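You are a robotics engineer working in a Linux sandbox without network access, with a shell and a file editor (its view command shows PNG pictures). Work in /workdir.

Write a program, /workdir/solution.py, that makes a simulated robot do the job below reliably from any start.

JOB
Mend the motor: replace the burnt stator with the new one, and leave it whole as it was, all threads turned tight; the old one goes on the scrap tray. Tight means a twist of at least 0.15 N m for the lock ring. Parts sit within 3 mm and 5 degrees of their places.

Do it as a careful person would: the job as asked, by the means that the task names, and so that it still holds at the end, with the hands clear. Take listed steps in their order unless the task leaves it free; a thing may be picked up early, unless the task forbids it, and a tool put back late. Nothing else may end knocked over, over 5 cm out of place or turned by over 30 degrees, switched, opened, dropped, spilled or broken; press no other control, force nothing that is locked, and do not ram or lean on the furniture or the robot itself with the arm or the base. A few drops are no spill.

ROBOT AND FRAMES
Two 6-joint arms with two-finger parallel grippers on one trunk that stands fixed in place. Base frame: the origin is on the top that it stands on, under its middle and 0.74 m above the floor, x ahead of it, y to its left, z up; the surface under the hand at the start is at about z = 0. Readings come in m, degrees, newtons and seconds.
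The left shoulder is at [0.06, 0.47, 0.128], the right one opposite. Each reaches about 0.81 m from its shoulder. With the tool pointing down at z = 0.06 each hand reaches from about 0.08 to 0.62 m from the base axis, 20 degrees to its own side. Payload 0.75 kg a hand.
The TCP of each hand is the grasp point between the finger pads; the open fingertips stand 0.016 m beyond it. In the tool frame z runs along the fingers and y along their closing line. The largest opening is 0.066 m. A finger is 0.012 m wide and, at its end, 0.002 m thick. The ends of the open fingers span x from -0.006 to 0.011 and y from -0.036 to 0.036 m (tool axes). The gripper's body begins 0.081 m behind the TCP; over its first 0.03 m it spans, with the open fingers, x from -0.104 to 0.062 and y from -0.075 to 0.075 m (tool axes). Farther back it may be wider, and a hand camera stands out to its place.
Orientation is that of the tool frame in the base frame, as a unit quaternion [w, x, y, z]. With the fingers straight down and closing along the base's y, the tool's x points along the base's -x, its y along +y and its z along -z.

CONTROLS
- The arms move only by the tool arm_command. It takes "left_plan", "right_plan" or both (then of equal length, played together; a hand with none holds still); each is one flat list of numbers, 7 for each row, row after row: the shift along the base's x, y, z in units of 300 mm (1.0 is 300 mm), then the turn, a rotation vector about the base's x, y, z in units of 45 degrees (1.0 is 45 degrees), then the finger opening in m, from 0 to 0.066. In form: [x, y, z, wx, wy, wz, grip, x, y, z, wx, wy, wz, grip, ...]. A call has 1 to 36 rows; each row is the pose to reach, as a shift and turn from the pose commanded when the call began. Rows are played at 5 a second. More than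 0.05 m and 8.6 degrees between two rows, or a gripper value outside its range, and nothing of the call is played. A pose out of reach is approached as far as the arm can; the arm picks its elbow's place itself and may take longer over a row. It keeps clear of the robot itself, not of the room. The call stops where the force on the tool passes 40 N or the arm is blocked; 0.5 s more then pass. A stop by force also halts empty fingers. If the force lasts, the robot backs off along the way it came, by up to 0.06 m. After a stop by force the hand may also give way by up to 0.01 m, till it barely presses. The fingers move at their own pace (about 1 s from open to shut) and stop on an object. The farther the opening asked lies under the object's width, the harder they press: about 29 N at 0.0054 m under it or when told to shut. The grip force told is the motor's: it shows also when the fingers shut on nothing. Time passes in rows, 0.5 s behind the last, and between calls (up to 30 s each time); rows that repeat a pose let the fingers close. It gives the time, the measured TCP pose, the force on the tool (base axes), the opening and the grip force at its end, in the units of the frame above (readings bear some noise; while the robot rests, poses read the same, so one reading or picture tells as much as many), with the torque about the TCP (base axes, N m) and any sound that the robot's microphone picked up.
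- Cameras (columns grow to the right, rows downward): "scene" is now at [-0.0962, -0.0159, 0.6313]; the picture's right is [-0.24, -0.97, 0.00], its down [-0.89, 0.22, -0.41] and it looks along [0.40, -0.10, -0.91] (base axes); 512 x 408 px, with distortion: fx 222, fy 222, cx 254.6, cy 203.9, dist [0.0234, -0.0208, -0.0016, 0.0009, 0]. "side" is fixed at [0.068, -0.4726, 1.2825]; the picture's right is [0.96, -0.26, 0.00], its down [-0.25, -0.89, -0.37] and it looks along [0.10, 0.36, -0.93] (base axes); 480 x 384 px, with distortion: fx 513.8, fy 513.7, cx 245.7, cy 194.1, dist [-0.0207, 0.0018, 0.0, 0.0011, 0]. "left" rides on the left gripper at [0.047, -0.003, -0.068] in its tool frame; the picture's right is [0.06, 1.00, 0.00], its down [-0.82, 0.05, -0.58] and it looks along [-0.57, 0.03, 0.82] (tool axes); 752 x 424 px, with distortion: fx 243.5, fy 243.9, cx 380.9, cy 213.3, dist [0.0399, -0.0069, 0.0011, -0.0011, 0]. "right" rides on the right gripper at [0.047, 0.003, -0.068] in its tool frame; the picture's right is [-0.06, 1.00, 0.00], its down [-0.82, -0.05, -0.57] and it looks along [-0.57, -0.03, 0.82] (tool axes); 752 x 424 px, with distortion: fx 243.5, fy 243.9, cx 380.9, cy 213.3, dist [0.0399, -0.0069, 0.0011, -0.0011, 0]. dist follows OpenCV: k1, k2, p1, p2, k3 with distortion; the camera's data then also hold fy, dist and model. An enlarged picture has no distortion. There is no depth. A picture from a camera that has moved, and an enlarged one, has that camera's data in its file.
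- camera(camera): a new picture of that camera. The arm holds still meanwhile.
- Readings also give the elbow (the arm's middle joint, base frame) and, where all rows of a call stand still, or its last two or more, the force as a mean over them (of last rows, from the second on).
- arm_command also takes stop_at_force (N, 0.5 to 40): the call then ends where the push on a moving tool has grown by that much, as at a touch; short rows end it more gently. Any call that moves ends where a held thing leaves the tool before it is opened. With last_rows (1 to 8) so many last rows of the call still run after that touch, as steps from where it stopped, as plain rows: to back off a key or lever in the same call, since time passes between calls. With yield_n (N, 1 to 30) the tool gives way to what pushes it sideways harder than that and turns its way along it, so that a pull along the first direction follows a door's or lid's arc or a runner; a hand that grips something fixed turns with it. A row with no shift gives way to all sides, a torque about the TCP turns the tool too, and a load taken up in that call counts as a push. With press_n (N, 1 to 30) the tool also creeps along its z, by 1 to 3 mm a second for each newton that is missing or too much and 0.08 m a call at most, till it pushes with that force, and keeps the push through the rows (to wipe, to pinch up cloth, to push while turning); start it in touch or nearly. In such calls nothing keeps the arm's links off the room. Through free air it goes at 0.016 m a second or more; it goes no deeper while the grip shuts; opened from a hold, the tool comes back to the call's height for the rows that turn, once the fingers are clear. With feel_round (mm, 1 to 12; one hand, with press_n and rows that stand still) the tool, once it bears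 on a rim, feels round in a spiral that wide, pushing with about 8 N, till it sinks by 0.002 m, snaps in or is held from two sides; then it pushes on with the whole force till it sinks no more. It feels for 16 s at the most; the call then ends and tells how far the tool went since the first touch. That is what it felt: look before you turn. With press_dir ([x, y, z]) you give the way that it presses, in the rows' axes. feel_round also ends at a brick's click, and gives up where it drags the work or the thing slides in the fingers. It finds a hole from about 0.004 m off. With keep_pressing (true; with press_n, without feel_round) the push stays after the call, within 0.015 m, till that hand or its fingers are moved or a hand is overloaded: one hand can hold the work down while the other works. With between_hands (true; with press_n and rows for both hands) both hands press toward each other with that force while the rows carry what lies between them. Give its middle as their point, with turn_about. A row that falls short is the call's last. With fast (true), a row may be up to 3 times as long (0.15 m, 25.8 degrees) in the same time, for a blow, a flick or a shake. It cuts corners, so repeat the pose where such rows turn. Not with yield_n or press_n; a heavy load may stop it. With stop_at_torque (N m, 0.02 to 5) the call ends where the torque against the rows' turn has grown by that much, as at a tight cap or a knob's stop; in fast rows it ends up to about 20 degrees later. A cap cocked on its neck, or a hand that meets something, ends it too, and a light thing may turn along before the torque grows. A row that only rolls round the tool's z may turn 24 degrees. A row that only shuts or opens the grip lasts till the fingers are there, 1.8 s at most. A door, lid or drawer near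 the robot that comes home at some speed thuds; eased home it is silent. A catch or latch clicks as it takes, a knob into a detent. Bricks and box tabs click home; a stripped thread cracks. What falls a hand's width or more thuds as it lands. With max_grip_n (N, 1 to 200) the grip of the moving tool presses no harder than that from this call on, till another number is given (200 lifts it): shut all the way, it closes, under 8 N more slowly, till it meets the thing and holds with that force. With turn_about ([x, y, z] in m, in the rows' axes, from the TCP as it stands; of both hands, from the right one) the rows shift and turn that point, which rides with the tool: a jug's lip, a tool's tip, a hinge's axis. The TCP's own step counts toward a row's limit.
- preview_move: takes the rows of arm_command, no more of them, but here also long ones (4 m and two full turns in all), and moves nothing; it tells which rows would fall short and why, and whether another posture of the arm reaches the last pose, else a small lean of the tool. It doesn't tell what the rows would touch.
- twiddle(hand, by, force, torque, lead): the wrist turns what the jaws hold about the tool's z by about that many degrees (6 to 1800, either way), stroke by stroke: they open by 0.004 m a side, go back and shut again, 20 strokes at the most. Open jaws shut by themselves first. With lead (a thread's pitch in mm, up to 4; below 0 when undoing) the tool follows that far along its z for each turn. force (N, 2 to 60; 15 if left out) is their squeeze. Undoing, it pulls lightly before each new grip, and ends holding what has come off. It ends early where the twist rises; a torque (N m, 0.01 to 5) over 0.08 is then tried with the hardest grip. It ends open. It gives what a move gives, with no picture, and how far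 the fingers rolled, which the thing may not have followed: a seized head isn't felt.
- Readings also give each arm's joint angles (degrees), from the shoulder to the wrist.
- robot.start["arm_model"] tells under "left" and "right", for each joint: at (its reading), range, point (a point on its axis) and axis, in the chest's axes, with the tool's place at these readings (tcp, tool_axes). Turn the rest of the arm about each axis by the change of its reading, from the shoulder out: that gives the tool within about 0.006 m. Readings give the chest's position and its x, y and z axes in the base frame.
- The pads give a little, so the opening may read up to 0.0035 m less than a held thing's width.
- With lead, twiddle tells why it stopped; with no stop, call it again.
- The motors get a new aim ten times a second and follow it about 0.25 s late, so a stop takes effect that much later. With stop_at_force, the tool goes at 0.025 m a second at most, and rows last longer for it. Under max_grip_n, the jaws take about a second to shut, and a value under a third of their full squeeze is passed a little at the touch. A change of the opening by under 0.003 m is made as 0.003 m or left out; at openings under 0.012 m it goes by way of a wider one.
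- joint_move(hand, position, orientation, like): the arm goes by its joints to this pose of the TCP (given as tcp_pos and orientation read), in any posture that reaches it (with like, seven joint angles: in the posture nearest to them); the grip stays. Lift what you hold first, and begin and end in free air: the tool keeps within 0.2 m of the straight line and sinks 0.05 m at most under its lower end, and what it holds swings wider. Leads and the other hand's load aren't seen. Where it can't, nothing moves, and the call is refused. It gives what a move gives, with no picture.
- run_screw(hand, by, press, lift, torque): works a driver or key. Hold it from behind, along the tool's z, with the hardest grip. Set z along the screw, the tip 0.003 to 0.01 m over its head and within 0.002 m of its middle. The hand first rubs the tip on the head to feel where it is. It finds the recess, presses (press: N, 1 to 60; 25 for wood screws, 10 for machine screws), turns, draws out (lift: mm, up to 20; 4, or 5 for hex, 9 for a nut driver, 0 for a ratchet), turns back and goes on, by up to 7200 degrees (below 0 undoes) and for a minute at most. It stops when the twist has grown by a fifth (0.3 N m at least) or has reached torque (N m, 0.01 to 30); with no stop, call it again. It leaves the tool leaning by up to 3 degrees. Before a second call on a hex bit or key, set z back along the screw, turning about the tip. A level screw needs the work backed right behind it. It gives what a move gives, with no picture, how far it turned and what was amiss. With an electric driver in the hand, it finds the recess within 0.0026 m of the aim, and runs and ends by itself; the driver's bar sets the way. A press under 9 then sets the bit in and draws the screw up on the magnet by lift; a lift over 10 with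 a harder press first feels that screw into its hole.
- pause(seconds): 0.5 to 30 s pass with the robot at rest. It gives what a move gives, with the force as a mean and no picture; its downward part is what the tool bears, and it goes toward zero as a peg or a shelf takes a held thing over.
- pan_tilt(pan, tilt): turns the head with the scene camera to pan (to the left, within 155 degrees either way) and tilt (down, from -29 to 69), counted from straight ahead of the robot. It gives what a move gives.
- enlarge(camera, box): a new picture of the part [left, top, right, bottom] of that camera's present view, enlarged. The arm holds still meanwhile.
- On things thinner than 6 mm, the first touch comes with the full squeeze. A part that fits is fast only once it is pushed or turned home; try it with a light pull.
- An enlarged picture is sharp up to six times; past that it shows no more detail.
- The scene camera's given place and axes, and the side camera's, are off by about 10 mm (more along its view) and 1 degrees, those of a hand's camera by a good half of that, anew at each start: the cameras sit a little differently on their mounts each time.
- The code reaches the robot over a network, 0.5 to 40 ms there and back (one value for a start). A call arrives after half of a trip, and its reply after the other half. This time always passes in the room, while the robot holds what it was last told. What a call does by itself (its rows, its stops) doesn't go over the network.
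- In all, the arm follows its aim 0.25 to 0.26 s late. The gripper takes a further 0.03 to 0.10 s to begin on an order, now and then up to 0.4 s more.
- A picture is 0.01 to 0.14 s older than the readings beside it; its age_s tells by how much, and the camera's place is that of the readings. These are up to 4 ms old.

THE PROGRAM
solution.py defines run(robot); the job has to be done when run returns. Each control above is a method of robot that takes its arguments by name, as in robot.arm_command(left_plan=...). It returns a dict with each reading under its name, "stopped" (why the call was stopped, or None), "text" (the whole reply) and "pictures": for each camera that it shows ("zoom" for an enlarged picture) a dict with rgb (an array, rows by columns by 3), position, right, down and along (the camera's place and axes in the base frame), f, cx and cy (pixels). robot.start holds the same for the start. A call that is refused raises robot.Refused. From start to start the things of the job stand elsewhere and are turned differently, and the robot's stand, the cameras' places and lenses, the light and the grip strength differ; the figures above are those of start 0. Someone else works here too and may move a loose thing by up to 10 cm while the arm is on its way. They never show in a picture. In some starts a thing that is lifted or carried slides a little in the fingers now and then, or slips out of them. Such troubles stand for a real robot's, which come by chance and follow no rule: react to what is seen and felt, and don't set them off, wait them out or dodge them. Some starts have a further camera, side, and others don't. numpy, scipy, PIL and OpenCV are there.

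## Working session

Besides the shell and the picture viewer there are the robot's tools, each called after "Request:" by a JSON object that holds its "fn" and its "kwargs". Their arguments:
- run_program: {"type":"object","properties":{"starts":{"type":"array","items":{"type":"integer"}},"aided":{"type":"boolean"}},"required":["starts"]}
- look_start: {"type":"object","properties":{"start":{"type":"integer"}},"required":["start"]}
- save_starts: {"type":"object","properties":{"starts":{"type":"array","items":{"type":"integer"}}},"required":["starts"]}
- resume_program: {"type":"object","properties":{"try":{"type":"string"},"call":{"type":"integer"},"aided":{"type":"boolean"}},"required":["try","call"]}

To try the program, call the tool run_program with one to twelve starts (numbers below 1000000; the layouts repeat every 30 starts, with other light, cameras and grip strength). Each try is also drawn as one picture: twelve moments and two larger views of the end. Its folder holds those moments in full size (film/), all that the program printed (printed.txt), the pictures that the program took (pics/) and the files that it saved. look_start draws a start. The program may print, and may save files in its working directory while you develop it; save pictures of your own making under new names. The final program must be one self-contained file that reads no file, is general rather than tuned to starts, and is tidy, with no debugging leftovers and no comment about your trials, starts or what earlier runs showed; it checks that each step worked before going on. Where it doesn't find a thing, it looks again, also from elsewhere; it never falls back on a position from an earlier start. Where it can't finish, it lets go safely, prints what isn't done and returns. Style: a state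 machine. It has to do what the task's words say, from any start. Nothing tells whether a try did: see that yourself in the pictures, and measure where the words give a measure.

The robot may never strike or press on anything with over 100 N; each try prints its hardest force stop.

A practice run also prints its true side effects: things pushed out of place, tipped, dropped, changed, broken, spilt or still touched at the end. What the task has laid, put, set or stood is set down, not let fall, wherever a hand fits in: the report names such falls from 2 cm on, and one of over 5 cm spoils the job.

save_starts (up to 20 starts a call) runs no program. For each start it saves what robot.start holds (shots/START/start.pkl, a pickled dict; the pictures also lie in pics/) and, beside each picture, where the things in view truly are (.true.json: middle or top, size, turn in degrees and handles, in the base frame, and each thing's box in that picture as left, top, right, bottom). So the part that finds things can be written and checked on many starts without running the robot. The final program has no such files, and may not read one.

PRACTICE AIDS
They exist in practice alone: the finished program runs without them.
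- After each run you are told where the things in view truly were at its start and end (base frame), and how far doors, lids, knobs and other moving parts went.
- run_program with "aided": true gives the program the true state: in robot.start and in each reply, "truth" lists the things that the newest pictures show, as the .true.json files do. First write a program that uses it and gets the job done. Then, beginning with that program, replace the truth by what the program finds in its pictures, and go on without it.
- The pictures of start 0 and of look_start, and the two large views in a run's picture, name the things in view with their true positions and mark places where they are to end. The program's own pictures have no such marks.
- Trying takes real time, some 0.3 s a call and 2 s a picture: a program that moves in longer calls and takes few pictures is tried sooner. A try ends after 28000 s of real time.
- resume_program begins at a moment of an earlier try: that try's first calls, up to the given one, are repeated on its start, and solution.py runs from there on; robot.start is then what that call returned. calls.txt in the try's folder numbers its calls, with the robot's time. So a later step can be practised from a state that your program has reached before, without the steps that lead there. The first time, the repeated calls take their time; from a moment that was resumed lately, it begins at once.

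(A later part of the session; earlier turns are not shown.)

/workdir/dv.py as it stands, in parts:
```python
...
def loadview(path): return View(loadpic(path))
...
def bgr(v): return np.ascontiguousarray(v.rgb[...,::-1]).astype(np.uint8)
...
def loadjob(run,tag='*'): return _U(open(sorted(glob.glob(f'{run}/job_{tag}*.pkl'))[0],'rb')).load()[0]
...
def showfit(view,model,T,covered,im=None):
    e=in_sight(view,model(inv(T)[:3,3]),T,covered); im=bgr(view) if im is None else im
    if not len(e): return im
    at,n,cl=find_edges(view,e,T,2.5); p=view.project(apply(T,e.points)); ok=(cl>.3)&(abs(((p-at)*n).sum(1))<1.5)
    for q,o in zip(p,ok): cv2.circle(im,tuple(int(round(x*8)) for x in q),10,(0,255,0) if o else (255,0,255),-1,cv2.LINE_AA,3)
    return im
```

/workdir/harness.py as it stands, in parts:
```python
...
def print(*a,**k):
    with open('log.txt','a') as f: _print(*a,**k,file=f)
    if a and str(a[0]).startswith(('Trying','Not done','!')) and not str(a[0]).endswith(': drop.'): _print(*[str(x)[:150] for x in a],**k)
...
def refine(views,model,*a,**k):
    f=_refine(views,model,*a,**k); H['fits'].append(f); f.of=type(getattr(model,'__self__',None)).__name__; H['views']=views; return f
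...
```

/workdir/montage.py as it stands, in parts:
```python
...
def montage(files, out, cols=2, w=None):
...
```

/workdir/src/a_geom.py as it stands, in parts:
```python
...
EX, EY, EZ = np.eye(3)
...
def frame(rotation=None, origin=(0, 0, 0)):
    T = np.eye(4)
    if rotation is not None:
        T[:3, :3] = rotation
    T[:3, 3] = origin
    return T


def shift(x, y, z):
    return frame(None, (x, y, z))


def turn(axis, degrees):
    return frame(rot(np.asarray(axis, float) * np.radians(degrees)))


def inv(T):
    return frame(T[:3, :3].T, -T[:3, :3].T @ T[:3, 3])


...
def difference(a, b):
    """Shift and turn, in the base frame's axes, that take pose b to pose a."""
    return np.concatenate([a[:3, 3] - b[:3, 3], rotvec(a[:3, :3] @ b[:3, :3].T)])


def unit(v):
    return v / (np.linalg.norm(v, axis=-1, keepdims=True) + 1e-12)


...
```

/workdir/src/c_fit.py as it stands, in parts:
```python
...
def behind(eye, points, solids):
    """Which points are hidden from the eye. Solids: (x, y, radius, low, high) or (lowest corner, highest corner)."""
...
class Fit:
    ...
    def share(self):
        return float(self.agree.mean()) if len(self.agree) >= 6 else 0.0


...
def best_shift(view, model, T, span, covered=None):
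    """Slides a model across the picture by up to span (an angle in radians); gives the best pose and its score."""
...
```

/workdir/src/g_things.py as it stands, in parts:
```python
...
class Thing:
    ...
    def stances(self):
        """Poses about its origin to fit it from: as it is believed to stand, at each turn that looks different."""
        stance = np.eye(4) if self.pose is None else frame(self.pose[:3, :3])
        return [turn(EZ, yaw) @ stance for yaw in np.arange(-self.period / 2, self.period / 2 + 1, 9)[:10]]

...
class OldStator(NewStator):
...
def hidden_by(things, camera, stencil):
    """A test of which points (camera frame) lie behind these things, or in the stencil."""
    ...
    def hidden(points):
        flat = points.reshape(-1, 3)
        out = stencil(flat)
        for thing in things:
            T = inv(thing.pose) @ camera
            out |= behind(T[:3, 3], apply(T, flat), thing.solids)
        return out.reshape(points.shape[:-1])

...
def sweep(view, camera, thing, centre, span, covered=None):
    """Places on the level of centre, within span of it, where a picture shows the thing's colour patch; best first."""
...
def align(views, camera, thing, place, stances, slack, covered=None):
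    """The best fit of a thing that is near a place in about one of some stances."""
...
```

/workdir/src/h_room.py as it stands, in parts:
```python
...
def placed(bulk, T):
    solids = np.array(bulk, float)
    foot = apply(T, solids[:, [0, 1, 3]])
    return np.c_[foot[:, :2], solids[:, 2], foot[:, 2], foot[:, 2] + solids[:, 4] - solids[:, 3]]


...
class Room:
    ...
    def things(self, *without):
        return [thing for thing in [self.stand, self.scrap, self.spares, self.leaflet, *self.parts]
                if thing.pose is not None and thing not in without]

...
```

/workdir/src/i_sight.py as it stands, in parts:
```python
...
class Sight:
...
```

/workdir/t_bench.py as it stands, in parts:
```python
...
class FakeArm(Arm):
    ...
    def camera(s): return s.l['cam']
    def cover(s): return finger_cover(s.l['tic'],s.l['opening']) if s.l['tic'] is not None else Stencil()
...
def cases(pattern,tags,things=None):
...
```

```bash
cd /workdir; grep "stand:" runs/046_start41/log.txt | sed -E 's/.*stand: ([0-9.]+).*/\1/' | tr '\n' ' '; echo; grep -n "==\|search" runs/046_start41/log.txt | sed -n 5,32p | cut -c1-130; cat > t_x.py <<'EOF'
from t_bench import *
ims=[]
for run,l,vs,room,th in cases('runs/046_start41',['search','stand'],['Stand']):
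    arm=FakeArm(l,vs); S=Sight(room); hid=S.hidden(arm,th)
    f=align(vs[:1],l['cam'],th,th.place,th.stances(),[.02,.02,.01,1.5,1.5,10],hid)
    g=refine(vs[:1],th.model,f.pose,[.03]*3+[5]*3,[30,20,12,8,5],hid)
    print(l['call'],l['tag'],f.share(),g.share(),g.shown,np.degrees(difference(g.pose,inv(l['cam'])@th.pose)[3:]),difference(g.pose,inv(l['cam'])@th.pose)[:3])
    ims.append(showfit(vs[0],th.model,g.pose,hid))
    if len(ims)>1: break
for run,l,vs,room,th in cases('runs/046_start49',['search'],['Ring']):
    if l['call']==281: ims.append(bgr(vs[0]))
fs=sorted(glob.glob('runs/046_start41/pics/*left.png')); print(fs[:5]); ims.append(cv2.imread(fs[2]))
montage(ims,'v/a.png',2,750)
EOF
python3 t_x.py
```

```text
0.74 0.81 0.75 0.84 0.91 0.90 0.94 0.89 0.89 0.88 0.88 0.92 0.87 0.90 0.88 0.87 0.87 0.95 0.95 0.96 0.95 0.91 0.91 0.93 0.94 0.91 0.95 0.84 0.82 0.85 0.83 0.88 0.97 0.91 0.92 0.91 
11:== GUARD_OFF call 18 t=20.4 real 56s cpu 12s
14:== RECOVER call 20 t=39.4 real 70s cpu 14s
16:  [27] search: left False 0.59/33 shown 0.46 thrust stand [264.3   7.6  -0. ] yaw 39.9 moved [0. 0. 0.]
18:  [35] search: scene True 0.98/132 shown 0.36 thrust stand [264.4   7.6  -0. ] yaw 39.8 moved [ 0.1 -0.   0. ]
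20:  [38] search: left False 0.62/33 shown 0.47 thrust stand [264.4   7.6  -0. ] yaw 39.8 moved [0. 0. 0.]
22:  [46] search: scene True 0.94/132 shown 0.34 thrust stand [260.7  -0.5   0. ] yaw 39.8 moved [-3.7 -8.1  0. ]
24:  [49] search: right False 0.42/33 shown 0.53 thrust stand [260.7  -0.5   0. ] yaw 39.8 moved [0. 0. 0.]
26:  [57] search: scene True 0.89/132 shown 0.43 thrust stand [270.3  14.2  -0. ] yaw 39.8 moved [ 9.6 14.7 -0. ]
28:  [60] search: left False 0.66/33 shown 0.51 thrust stand [270.3  14.2  -0. ] yaw 39.8 moved [0. 0. 0.]
31:  [67] search: right False 0.24/66 shown 0.57 thrust stand [270.3  14.2  -0. ] yaw 39.8 moved [0. 0. 0.]
33:  [72] search: right True 0.80/99 shown 0.53 thrust stand [302.2 -10.3   0. ] yaw 39.7 moved [ 31.9 -24.4   0. ]
34:== GUARD_OFF call 72 t=128.7 real 216s cpu 46s
48:== ROTOR_OFF call 106 t=173.1 real 279s cpu 49s
63:== RING_OFF call 145 t=222.9 real 352s cpu 54s
89:== SCRAP_STATOR call 234 t=368.0 real 585s cpu 57s
95:  [249] search: right True 0.91/33 shown 0.74 scrap tray [ 295.2 -272.7    0. ] yaw 38.8 moved [ 32.2 -14.7   0. ]
97:  [253] search: right True 0.89/33 shown 0.68 scrap tray [ 298.2 -273.5   -0. ] yaw 38.8 moved [ 3.  -0.8 -0. ]
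103:== FIT_STATOR call 270 t=409.2 real 659s cpu 62s
106:  [277] search: left True 0.82/6 shown 1.00 new stator [368.1 247.4   6.4] yaw -5.0 moved [ 35.7 -18.4   3.4]
108:  [280] search: left True 0.81/6 shown 1.00 new stator [367.9 247.1   6.7] yaw -5.8 moved [-0.2 -0.3  0.3]
123:== RING_ON call 323 t=462.7 real 749s cpu 66s
126:  [331] search: right True 0.99/6 shown 1.00 lock ring [ 183.6 -156.     0.9] yaw 76.6 moved [ 0.6 -1.5 -0.4]
141:== TIGHTEN call 366 t=511.4 real 816s cpu 68s
166:== ROTOR_ON call 576 t=744.5 real 1174s cpu 70s
169:  [584] search: left True 0.73/6 shown 1.00 rotor [440.5 509.2   5.4] yaw 98.1 moved [ 1.8 -0.9  3.9]
185:== GUARD_ON call 639 t=808.0 real 1275s cpu 72s
188:  [647] search: right True 0.88/33 shown 0.70 wire guard [ 455.  -445.8   -1.5] yaw -42.3 moved [-5.4  1.2  0. ]
204:== WITHDRAW call 695 t=871.2 real 1371s cpu 74s
27 search 0.5777777777777777 0.5826771653543307 0.4601449275362319 [0.7957 3.6531 0.13  ] [0.0242 0.0205 0.015 ]
38 search 0.5808823529411765 0.5714285714285714 0.48188405797101447 [1.3148 3.476  0.0063] [0.0243 0.0199 0.0162]
['runs/046_start41/pics/000_left.png', 'runs/046_start41/pics/004_left.png', 'runs/046_start41/pics/025_left.png', 'runs/046_start41/pics/033_left.png', 'runs/046_start41/pics/047_left.png']
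```

View /workdir/v/a.png

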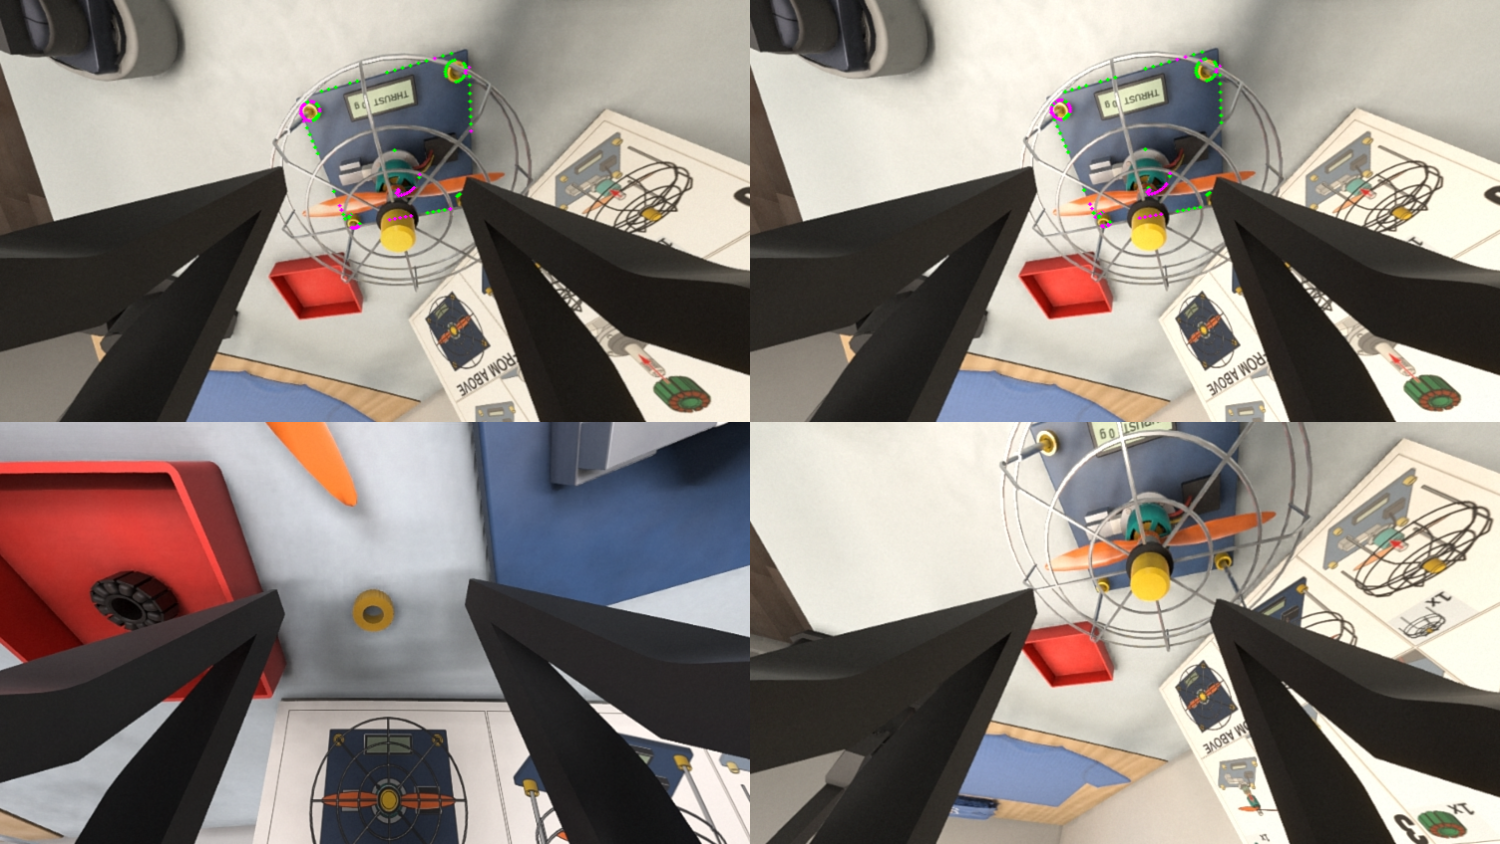

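```bash
cd /workdir; cat > t_x.py <<'EOF'
from t_bench import *
for run,l,vs,room,th in cases('runs/046_start49',['search'],['Ring']):
    if l['call']!=281: continue
    arm=FakeArm(l,vs); S=Sight(room); hid=S.hidden(arm,th); cam=l['cam']
    P=sweep(vs[0],cam,th,th.place,(.13,.13),hid); print(P[:8])
    for t in room.things(th): print(t.name,behind(cam[:3,3],P[:8]+.006*EZ,placed(t.bulk,t.pose)).astype(int),t.place)
job=loadjob('runs/046_start41','20'); a=job.left; room=job.room; st=room.stand; view=loadview('runs/046_start41/pics/025_left.png')
hid=job.sight.hidden(a,st); guess=inv(a.camera())@st.pose
tries=[best_shift(view,st.model,shift(*(scale*guess[:3,3]))@turn(unit(guess[:3,3]),roll)@frame(guess[:3,:3]),span,hid) for roll in (-5,0,5) for scale in (.92,1,1.08) for span in (.2,)]
ims=[showfit(view,st.model,guess,hid)]
for pose,sc in sorted(tries,key=lambda t:-t[1])[:3]:
    f=refine([view],st.model,pose,[.03]*3+[5]*3,[40,25,15,8,5],hid,guess); s=f'{sc:.3f} {f.share():.2f} {difference(f.pose,guess)[:3]}'
    for _ in range(2):
        h2=hidden_by([o for o in room.things(st) if o.solids],st.pose@inv(f.pose),a.cover())
        f=refine([view],st.model,f.pose,[.03]*3+[5]*3,[25,15,8,5],h2,guess); s+=f' -> {f.share():.2f}'
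    print(s,difference(f.pose,guess)); ims.append(showfit(view,st.model,f.pose,h2))
montage(ims,'v/a.png',2,600)
EOF
python3 t_x.py
```

```text
[[ 0.3221 -0.2242 -0.0002]
 [ 0.2341 -0.2482 -0.0002]
 [ 0.2541 -0.3042 -0.0002]
 [ 0.2621 -0.2322 -0.0002]
 [ 0.3581 -0.2922 -0.0002]]
thrust stand [0 0 0 0 0] [ 0.2365 -0.0858 -0.    ]
scrap tray [0 0 0 0 1] [ 0.298  -0.3439 -0.    ]
spares tray [0 0 0 0 0] [ 0.2984  0.2116 -0.    ]
leaflet [0 0 0 0 0] [ 0.42 -0.09  0.  ]
wire guard [0 0 0 0 0] [ 0.4578 -0.5336 -0.0015]
rotor [0 1 0 1 0] [ 0.1813 -0.2622 -0.0004]
burnt stator [0 0 0 0 0] [ 0.2976 -0.3438  0.0048]
new stator [0 0 0 0 0] [ 0.2365 -0.0858  0.0626]
0.193 0.46 [0.0231 0.0157 0.0207] -> 0.63 -> 0.65 [ 0.022   0.0185  0.0163  0.004   0.0158 -0.0069]
0.156 0.54 [0.0216 0.0172 0.0106] -> 0.52 -> 0.62 [ 0.0212  0.018   0.0163 -0.0047  0.0375  0.0041]
0.153 0.44 [0.0192 0.0196 0.0167] -> 0.54 -> 0.49 [ 0.0189  0.0209  0.0137  0.0431  0.0812 -0.0023]
```

View /workdir/v/a.png

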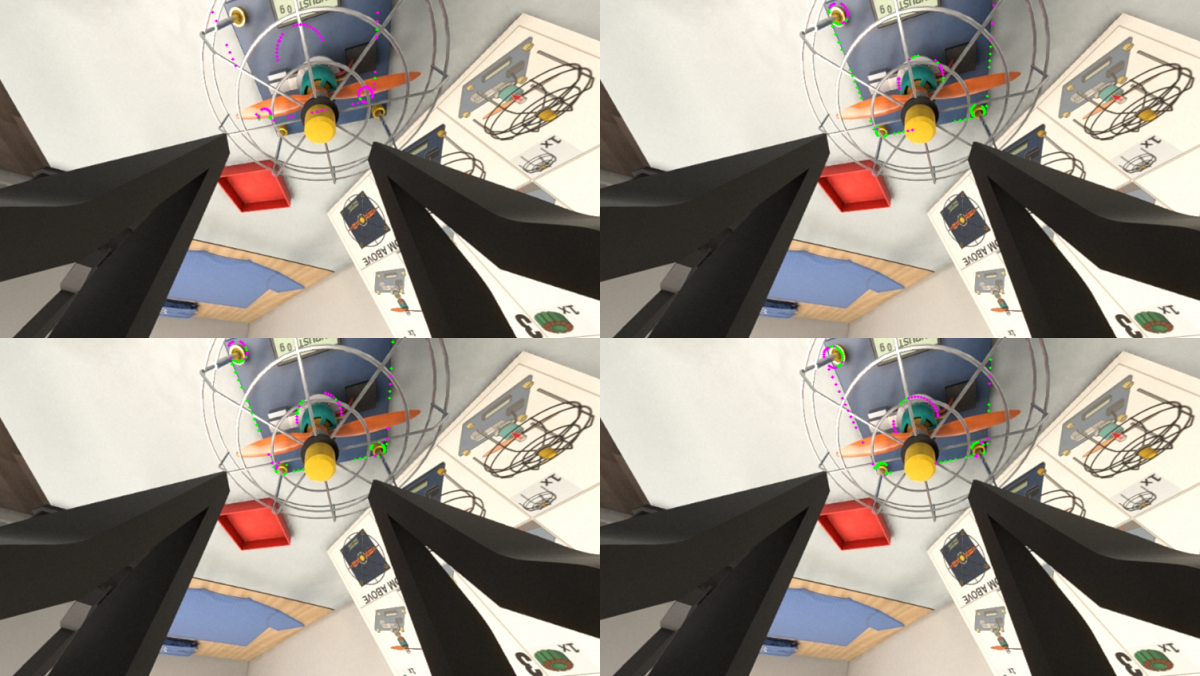

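```bash
cd /workdir && ls && wc -l src/* && cat build.sh dev.sh ed.py && cat src/a_geom.py src/b_view.py
```

```text
__pycache__
build.sh
dev.sh
devhelp.py
dv.py
e.py
e1.py
ed.py
geo19.pkl
harness.py
keep.pkl
lib0.py
montage.py
old
pics
play010.pkl
runs
shots
solution.py
src
start0
t_bench.py
t_e.py
t_fing.py
t_geo.py
t_geo2.py
t_geo3.py
t_geo4.py
t_keep.py
t_kin.py
t_leaf.py
t_maps.py
t_room.py
t_scene.py
t_servo.py
t_servo2.py
t_servo3.py
t_sweep.py
t_top.py
t_x.py
v
x_reach.py
x_slip.py
x_tip.py
   75 src/a_geom.py
   90 src/b_view.py
  221 src/c_fit.py
   44 src/d_fingers.py
   46 src/e_kin.py
  252 src/f_arm.py
  338 src/g_things.py
  218 src/h_room.py
  138 src/i_sight.py
  495 src/j_job.py
 1917 total
#!/bin/bash
cd /workdir; cat src/*.py "$@" > solution.py; python3 -m py_compile solution.py
#!/bin/bash
# usage: dev.sh STOP MAXTRY [RUN CALL] [extra files]
cd /workdir; R=None; [ -n "$3" ] && [ "$3" != "-" ] && R="('$3',$4)"
(cat src/*.py harness.py "${@:5}"; echo "STOP='$1'; MAXTRY=$2; RESUME=$R") > solution.py; python3 -m py_compile solution.py
def sub(p,*pairs):
    p='/workdir/src/'+p; s=open(p).read()
    for a,b in pairs:
        assert s.count(a)==1,(p,a,s.count(a))
        s=s.replace(a,b)
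    open(p,'w').write(s)
import enum

import cv2
import numpy as np
from scipy import ndimage
from scipy.spatial.transform import Rotation

MM = 0.001
EX, EY, EZ = np.eye(3)


# ---------------------------------------------------------------- geometry

def rot(vector):
    return Rotation.from_rotvec(vector).as_matrix()


def rotvec(matrix):
    return Rotation.from_matrix(matrix[:3, :3]).as_rotvec()


def frame(rotation=None, origin=(0, 0, 0)):
    T = np.eye(4)
    if rotation is not None:
        T[:3, :3] = rotation
    T[:3, 3] = origin
    return T


def shift(x, y, z):
    return frame(None, (x, y, z))


def turn(axis, degrees):
    return frame(rot(np.asarray(axis, float) * np.radians(degrees)))


def inv(T):
    return frame(T[:3, :3].T, -T[:3, :3].T @ T[:3, 3])


def apply(T, points):
    return np.asarray(points, float) @ T[:3, :3].T + T[:3, 3]


def difference(a, b):
    """Shift and turn, in the base frame's axes, that take pose b to pose a."""
    return np.concatenate([a[:3, 3] - b[:3, 3], rotvec(a[:3, :3] @ b[:3, :3].T)])


def unit(v):
    return v / (np.linalg.norm(v, axis=-1, keepdims=True) + 1e-12)


def heading(v):
    return np.degrees(np.arctan2(v[1], v[0]))


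def toward(degrees):
    return np.array([np.cos(np.radians(degrees)), np.sin(np.radians(degrees)), 0.0])


def wrap(degrees, period=360.0):
    return (degrees + period / 2) % period - period / 2


def lean(T):
    """Angle between a frame's z axis and the vertical, in degrees."""
    return np.degrees(np.arccos(np.clip(T[2, 2], -1, 1)))


def best(choices):
    """Of tuples that begin with a cost, the cheapest."""
    return min(choices, key=lambda choice: choice[0])


# ---------------------------------------------------------------- pictures

class View:
    """A picture with its lens, its camera's nominal place, and colour maps."""

    def __init__(self, picture):
        self.rgb = np.asarray(picture["rgb"], np.float32)[..., :3]
        self.height, self.width = self.rgb.shape[:2]
        self.focal = np.array([picture["f"], picture.get("fy", picture["f"])], float)
        self.centre = np.array([picture["cx"], picture["cy"]], float)
        self.dist = np.array(picture.get("dist", np.zeros(5)), float)
        axes = np.array([picture["right"], picture["down"], picture["along"]], float).T
        u, _, vt = np.linalg.svd(axes)
        self.pose = frame(u @ vt, picture["position"])
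        self.maps = {}

    def project(self, points):
        """Pixels of points given in the camera's frame."""
        points = np.asarray(points, float)
        depth = np.maximum(points[..., 2], 1e-3)
        x, y = np.clip(points[..., 0] / depth, -2.2, 2.2), np.clip(points[..., 1] / depth, -2.2, 2.2)
        k1, k2, p1, p2, k3 = self.dist
        r2 = x * x + y * y
        s2 = np.minimum(r2, 3.5)
        gain = 1 + s2 * (k1 + s2 * (k2 + s2 * k3))
        xd = x * gain + 2 * p1 * x * y + p2 * (r2 + 2 * x * x)
        yd = y * gain + p1 * (r2 + 2 * y * y) + 2 * p2 * x * y
        return np.stack([xd, yd], -1) * self.focal + self.centre

    def rays(self, pixels):
        """Directions, in the camera's frame and of depth 1, through pixels."""
        pixels = np.asarray(pixels, float)
        ray = np.concatenate([(pixels - self.centre) / self.focal, np.ones(pixels.shape[:-1] + (1,))], -1)
        for _ in range(6):
            ray[..., :2] += (pixels - self.project(ray)) / self.focal
        return ray

    def inside(self, pixels, margin=2.0):
        return ((pixels[..., 0] > margin) & (pixels[..., 0] < self.width - 1 - margin)
                & (pixels[..., 1] > margin) & (pixels[..., 1] < self.height - 1 - margin))

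    def map(self, name):
        """How strongly each pixel has a colour, roughly independent of brightness."""
        if name not in self.maps:
            r, g, b = np.moveaxis(cv2.GaussianBlur(self.rgb, (0, 0), 0.7), -1, 0)
            level = (r + g + b) / 3 + 25
            self.maps[name] = {
                "any": lambda: 2 * np.sqrt(np.stack([r, g, b], -1) / 255 + 0.02),
                "yellow": lambda: (np.minimum(r, 1.3 * g) - b) / level,
                "blue": lambda: (b - r) / level - 0.5 * np.sqrt(level / 255),
                "teal": lambda: (np.minimum(g, 1.25 * b) - r) / level,
                "green": lambda: (g - r) / level,
                "orange": lambda: np.minimum(r - g, 1.5 * (g - b)) / level,
                "coil": lambda: (np.minimum(np.maximum(r, g), 1.5 * g) - b) / level,
                "red": lambda: (r - 1.5 * g) / level,
                "dark": lambda: -np.sqrt(np.maximum(np.maximum(r, g), b) / 255) * 1.5,
            }[name]().astype(np.float32)
        return self.maps[name]

    def sample(self, image, pixels):
        flat = np.asarray(pixels, np.float32).reshape(-1, 2)
        rows = np.resize(flat, (len(flat) // 1024 + 1, 1024, 2))
        out = cv2.remap(image, rows, None, cv2.INTER_LINEAR, borderMode=cv2.BORDER_REPLICATE)
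        return out.reshape(-1, *image.shape[2:])[:len(flat)].reshape(pixels.shape[:-1] + image.shape[2:])


class Stencil:
    """Directions in which a camera's view is blocked. Called with points of its frame, it tells which lie there."""

    SCALE, SIZE = 400, 1600

    def __init__(self):
        self.canvas = np.zeros((self.SIZE, self.SIZE), np.uint8)

    def spots(self, points):
        return np.round(points[..., :2] / np.maximum(points[..., 2:], 1e-3) * self.SCALE + self.SIZE / 2).astype(np.int32)

    def fill(self, corners):
        cv2.fillPoly(self.canvas, [self.spots(corners)], 1)

    def stroke(self, points, radius):
            if min(a[2], b[2]) > 0.01:
                width = int(2 * self.SCALE * radius / min(a[2], b[2])) + 4
                cv2.line(self.canvas, self.spots(a).tolist(), self.spots(b).tolist(), 1, width)

    def __call__(self, points):
        index = np.clip(self.spots(points), 0, self.SIZE - 1)
        return self.canvas[index[..., 1], index[..., 0]] > 0
```

```bash
cd /workdir && cat src/c_fit.py src/d_fingers.py
```

```text
# ---------------------------------------------------------------- fitting a model's edges to pictures

class Edges:
    """Points on a model's edges: place, direction, the way to the inside, and the inside's colour.

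    The colour "any" takes an edge of any colours; "wire" is the middle line of a wire of some radius.
    """

    def __init__(self, points=(), along=(), inward=(), colour=""):
        self.points = np.asarray(points, float).reshape(-1, 3)
        self.along = np.broadcast_to(np.asarray(along, float).reshape(-1, 3), self.points.shape)
        self.inward = np.broadcast_to(np.asarray(inward, float).reshape(-1, 3), self.points.shape)
        self.colour = np.full(len(self.points), colour, "U10")
        self.radius = np.zeros(len(self.points))

    def __len__(self):
        return len(self.points)

    def __add__(self, other):
        both = Edges()
        both.__dict__ = {k: np.concatenate([v, other.__dict__[k]]) for k, v in self.__dict__.items()}
        return both

    def __getitem__(self, keep):
        part = Edges()
        part.__dict__ = {k: v[keep] for k, v in self.__dict__.items()}
        return part

    def seen(self, view, T):
        """Pixels of the points and the picture's normals there, which point to the inside."""
        at = view.project(apply(T, self.points))
        tangent = unit(view.project(apply(T, self.points + 1e-4 * self.along)) - at)
        normal = tangent[:, ::-1] * (1, -1)
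        side = ((view.project(apply(T, self.points + 1e-4 * self.inward)) - at) * normal).sum(1)
        return at, normal * np.where(side < 0, -1, 1)[:, None]


def line(a, b, inward, colour, count):
    a, b = np.asarray(a, float), np.asarray(b, float)
    return Edges(a + (np.arange(count)[:, None] + 0.5) / count * (b - a), unit(b - a), inward, colour)


def circle(radius, z, colour, count=36, middle=(0, 0)):
    angle = (np.arange(count) + 0.5) * 2 * np.pi / count
    out = np.stack([np.cos(angle), np.sin(angle), 0 * angle], 1)
    return Edges(radius * out + (middle[0], middle[1], z), np.cross(EZ, out), -out, colour)


def wire(edges, radius):
    edges.radius[:] = radius
    return edges


def outline(eye, radius, low, high, colour, count, middle=(0, 0), bevel=0.0):
    """The silhouette of an upright cylinder as seen from the eye."""
    foot = np.array([middle[0], middle[1], 0.0])
    off = (eye - foot) * (1, 1, 0)
    edges = Edges()
    for z, sign in ((high, 1), (low, -1)):
        rim = circle(radius - bevel, z - sign * bevel, colour, count, middle)
        sight = unit(eye - rim.points)
        normal = unit(np.cross(rim.along, sight))
        normal *= np.sign((normal * (sign * EZ - rim.inward)).sum(1))[:, None]
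        faces_eye = (-rim.inward * sight).sum(1) > 0
        rim.points = rim.points + bevel * normal
        edges += rim[faces_eye != ((eye[2] - z) * sign > 0)]
    if np.linalg.norm(off) > 1.05 * radius:
        half = np.degrees(np.arccos(radius / np.linalg.norm(off)))
        for sign in (1, -1):
            out = toward(heading(off) + sign * half)
            steps = max(2, int(count * (high - low) / (8 * radius)))
            edges += line(foot + radius * out + (low + bevel) * EZ, foot + radius * out + (high - bevel) * EZ,
                          -out, colour, steps)
    return edges


def behind(eye, points, solids):
    """Which points are hidden from the eye. Solids: (x, y, radius, low, high) or (lowest corner, highest corner)."""
    hidden = np.zeros(len(points), bool)
    way = eye - points
    way[np.abs(way) < 1e-9] = 1e-9
    start = 0.0012 / np.linalg.norm(way, axis=1)
    for solid in solids:
        if len(solid) == 2:
            ends = (np.asarray(solid, float)[:, None] - points) / way
            enter, leave = ends.min(0).max(1), ends.max(0).min(1)
        else:
            x, y, radius, low, high = solid
            ends = (np.array([[low], [high]]) - points[:, 2]) / way[:, 2]
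            off = points[:, :2] - (x, y)
            a, b = (way[:, :2] ** 2).sum(1), (off * way[:, :2]).sum(1)
            root = np.sqrt(np.maximum(b * b - a * ((off ** 2).sum(1) - radius ** 2), 0))
            enter, leave = np.maximum(ends.min(0), (-b - root) / a), np.minimum(ends.max(0), (root - b) / a)
        hidden |= np.minimum(leave, 1) > np.maximum(enter, start) + 1e-6
    return hidden


def profile(view, image, at, normal, offsets):
    """The picture along each point's normal, smoothed a little along the edge."""
    spots, side = at[:, None] + offsets[..., None] * normal[:, None], normal[:, None, ::-1] * (1, -1)
    return sum(view.sample(image, spots + k * side) for k in (-1.5, 0, 1.5)) / 3


def edge_response(view, colour, at, normal, offsets):
    """How much the picture, at offsets along each point's normal, looks like an edge with that colour inside."""
    image = view.map(colour.lstrip("-"))
    change = profile(view, image, at, normal, offsets + 1) - profile(view, image, at, normal, offsets - 1)
    return np.linalg.norm(change, axis=2) if colour == "any" else -change if colour[0] == "-" else change


def find_edges(view, edges, T, reach):
    """For each point: the pixel where the nearest clear edge was found, the normal, and how clear it is."""
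    at, normal = edges.seen(view, T)
    offsets = np.arange(-np.ceil(reach), np.ceil(reach) + 0.1, 0.5)
    response, wires = np.zeros((len(edges), len(offsets))), edges.colour == "wire"
    for colour in np.unique(edges.colour[~wires]):
        these = edges.colour == colour
        response[these] = edge_response(view, colour, at[these], normal[these], offsets)
    if wires.any():
        half = np.maximum(edges.radius * view.focal[0] / apply(T, edges.points)[:, 2], 1.3)[wires, None]
        sides = [edge_response(view, "any", at[wires], normal[wires], offsets + k * half) for k in (-1, 1)]
        response[wires] = np.sqrt(sides[0] * sides[1])
    peak = (response[:, 1:-1] >= response[:, :-2]) & (response[:, 1:-1] > response[:, 2:])
    merit = np.sqrt(np.maximum(response[:, 1:-1], 0)) * peak * np.exp(-0.5 * (offsets[1:-1] / reach) ** 2)
    best = merit.argmax(1) + 1
    clear = np.clip((response[np.arange(len(edges)), best] - 0.03) / 0.07, 0, 1) * (merit.max(1) > 0)
    at = at + offsets[best, None] * normal
    return at + (edge_middle(view, at, normal) * ~wires)[:, None] * normal, normal, clear


def edge_middle(view, at, normal):
    """How far along the normal the raw colour is half way from one side's to the other's."""
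    steps = np.arange(-3, 3.1, 0.5)
    colours = profile(view, view.rgb, at, normal, steps)
    change = colours[:, -3:].mean(1) - colours[:, :3].mean(1)
    slope = np.maximum(((colours[:, 2:] - colours[:, :-2]) * change[:, None]).sum(2), 0) ** 2 + 1e-6
    return (slope * steps[1:-1]).sum(1) / slope.sum(1)


def nudge(T, step):
    return T @ frame(rot(step[3:]), step[:3])


def in_sight(view, edges, T, covered):
    points = apply(T, edges.points)
    pixels = view.project(points)
    keep = view.inside(pixels, 4) & (points[:, 2] > 0.02)
    return edges[keep & ~covered(points) if covered else keep]


class Fit:
    """A model's pose in the camera's frame, how much of its edges is in sight, and which of those agree."""

    def __init__(self, pose, shown, agree):
        self.pose, self.shown, self.agree = pose, shown, agree

    def share(self):
        return float(self.agree.mean()) if len(self.agree) >= 6 else 0.0


def refine(views, model, guess, slack, reaches, covered=None, prior=None):
    """Moves a model (a function of the eye's place) from a guess onto its edges in views from one camera place.

    slack: how far the prior pose may be off along and about the model's axes (m, degrees).
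    reaches: how far to search in each round, as an angle in thousandths of a radian.
    """
    prior, T = guess if prior is None else prior, guess
    stiffness = 1 / np.concatenate([slack[:3], np.radians(slack[3:])]) ** 2
    shown, agree = 0.0, []
    for reach in reaches:
        edges, found = model(inv(T)[:3, 3]), []
        for view in views:
            part = in_sight(view, edges, T, covered)
            if len(part):
                pixels = float(np.clip(reach * 0.001 * view.focal[0], 2.5, 60))
                found.append((view, part, pixels) + find_edges(view, part, T, pixels))
        if not found:
            break

        def misses(pose):
            return np.concatenate([((view.project(apply(pose, part.points)) - at) * normal).sum(1)
                                   for view, part, _, at, normal, _ in found])

        clear = np.concatenate([item[5] for item in found])
        limit = np.concatenate([np.full(len(item[1]), item[2]) for item in found])
        trust = np.concatenate([np.where((item[1].colour == "any") & (reach > 7), 0.05, 1) for item in found])
        for narrowing in (1.0, 0.7, 0.5, 0.35):
            miss = misses(T)
            J = np.stack([(misses(nudge(T, 1e-5 * e)) - miss) / 1e-5 for e in np.eye(6)], 1)
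            weight = trust * clear / (1 + (miss / np.maximum(0.5 * limit * narrowing, 0.7)) ** 2) ** 2
            away = inv(prior) @ T
            normal_matrix = J.T @ (J * weight[:, None]) + np.diag(stiffness)
            pull = J.T @ (weight * miss) + stiffness * np.concatenate([away[:3, 3], rotvec(away)])
            T = nudge(T, -np.linalg.solve(normal_matrix, pull))
        shown = max(len(item[1]) for item in found) / len(edges)
        agree = (clear > 0.3) & (np.abs(misses(T)) < 1.5)
    return Fit(T, shown, agree)


def best_shift(view, model, T, span, covered=None):
    """Slides a model across the picture by up to span (an angle in radians); gives the best pose and its score."""
    edges = in_sight(view, model(inv(T)[:3, 3]), T, covered)
    if len(edges) < 8:
        return T, 0.0
    at, normal = edges.seen(view, T)
    size = span * view.focal[0]
    shrink = max(1.0, size / 30)
    grid = np.stack(np.meshgrid(*[np.arange(-size, size + 1, shrink)] * 2), -1).reshape(-1, 2)
    score = np.zeros(len(grid))
    for colour in np.unique(edges.colour):
        if colour in ("any", "wire"):
            continue
        these = edges.colour == colour
        image = cv2.GaussianBlur(view.map(colour.lstrip("-")), (0, 0), shrink) * (-1 if colour[0] == "-" else 1)
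        spots, across = at[these] + grid[:, None], 2 * shrink * normal[these]
        score += np.clip(view.sample(image, spots + across) - view.sample(image, spots - across), -0.1, 0.3).sum(1)
    middle = apply(T, edges.points).mean(0)
    target = view.rays(view.project(middle) + grid[score.argmax()]) * middle[2]
    return shift(*(target - middle)) @ T, float(score.max() / len(edges))


# ---------------------------------------------------------------- the fingers (tool frame)

TIP = np.array([0.0025, 0.0, 0.016])
FINGER_BACK = np.array([0.171, 0.403, -0.899])
FINGER_FAR = np.array([-0.337, 0.093, -0.937])


def finger_corners(opening, side):
    flip = np.array([1, side, 1])
    inner = TIP + (0.005, side * opening / 2, 0)
    return inner + (0, side * 0.0016, 0), inner, inner - 0.01 * EX, FINGER_BACK * flip, FINGER_FAR * flip


def finger_edges(opening):
    edges = Edges()
    for side in (-1, 1):
        outer, inner, far, back, down = finger_corners(opening, side)
        edges += line(outer + 0.001 * back, outer + 0.016 * back, -side * EY, "dark", 14)
        edges += line(inner, far, side * EY, "dark", 14)
        edges += line(far + 0.001 * down, far + 0.03 * down, side * EY, "dark", 14)
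    return edges


def finger_cover(tool_in_camera, opening):
    stencil = Stencil()
    for side in (-1, 1):
        outer, inner, far, back, down = finger_corners(opening - 0.0008, side)
        outer, inner, bulge = outer + 0.0005 * EZ, inner + 0.0005 * EZ, outer + 0.036 * back + 0.002 * EX
        stencil.fill(apply(tool_in_camera, [inner, outer, bulge, bulge + side * 0.2 * EY,
                                            far + 0.08 * down + side * 0.3 * EY, far + 0.08 * down, far]))
    return stencil


def find_fingers(views, guess, opening):
    """The tool's frame in its camera's frame."""
    def model(eye):
        return finger_edges(opening)

    tries = [best_shift(views[0], model, shift(0, 0, depth * MM) @ guess, 0.2) for depth in range(-21, 22, 7)]
    fits = [refine(views, model, pose, [0.02] * 3 + [0.4] * 3, [25, 12, 6, 4], prior=guess)
            for pose, _ in sorted(tries, key=lambda t: -t[1])[:3]]
    return max(fits, key=Fit.share)
```

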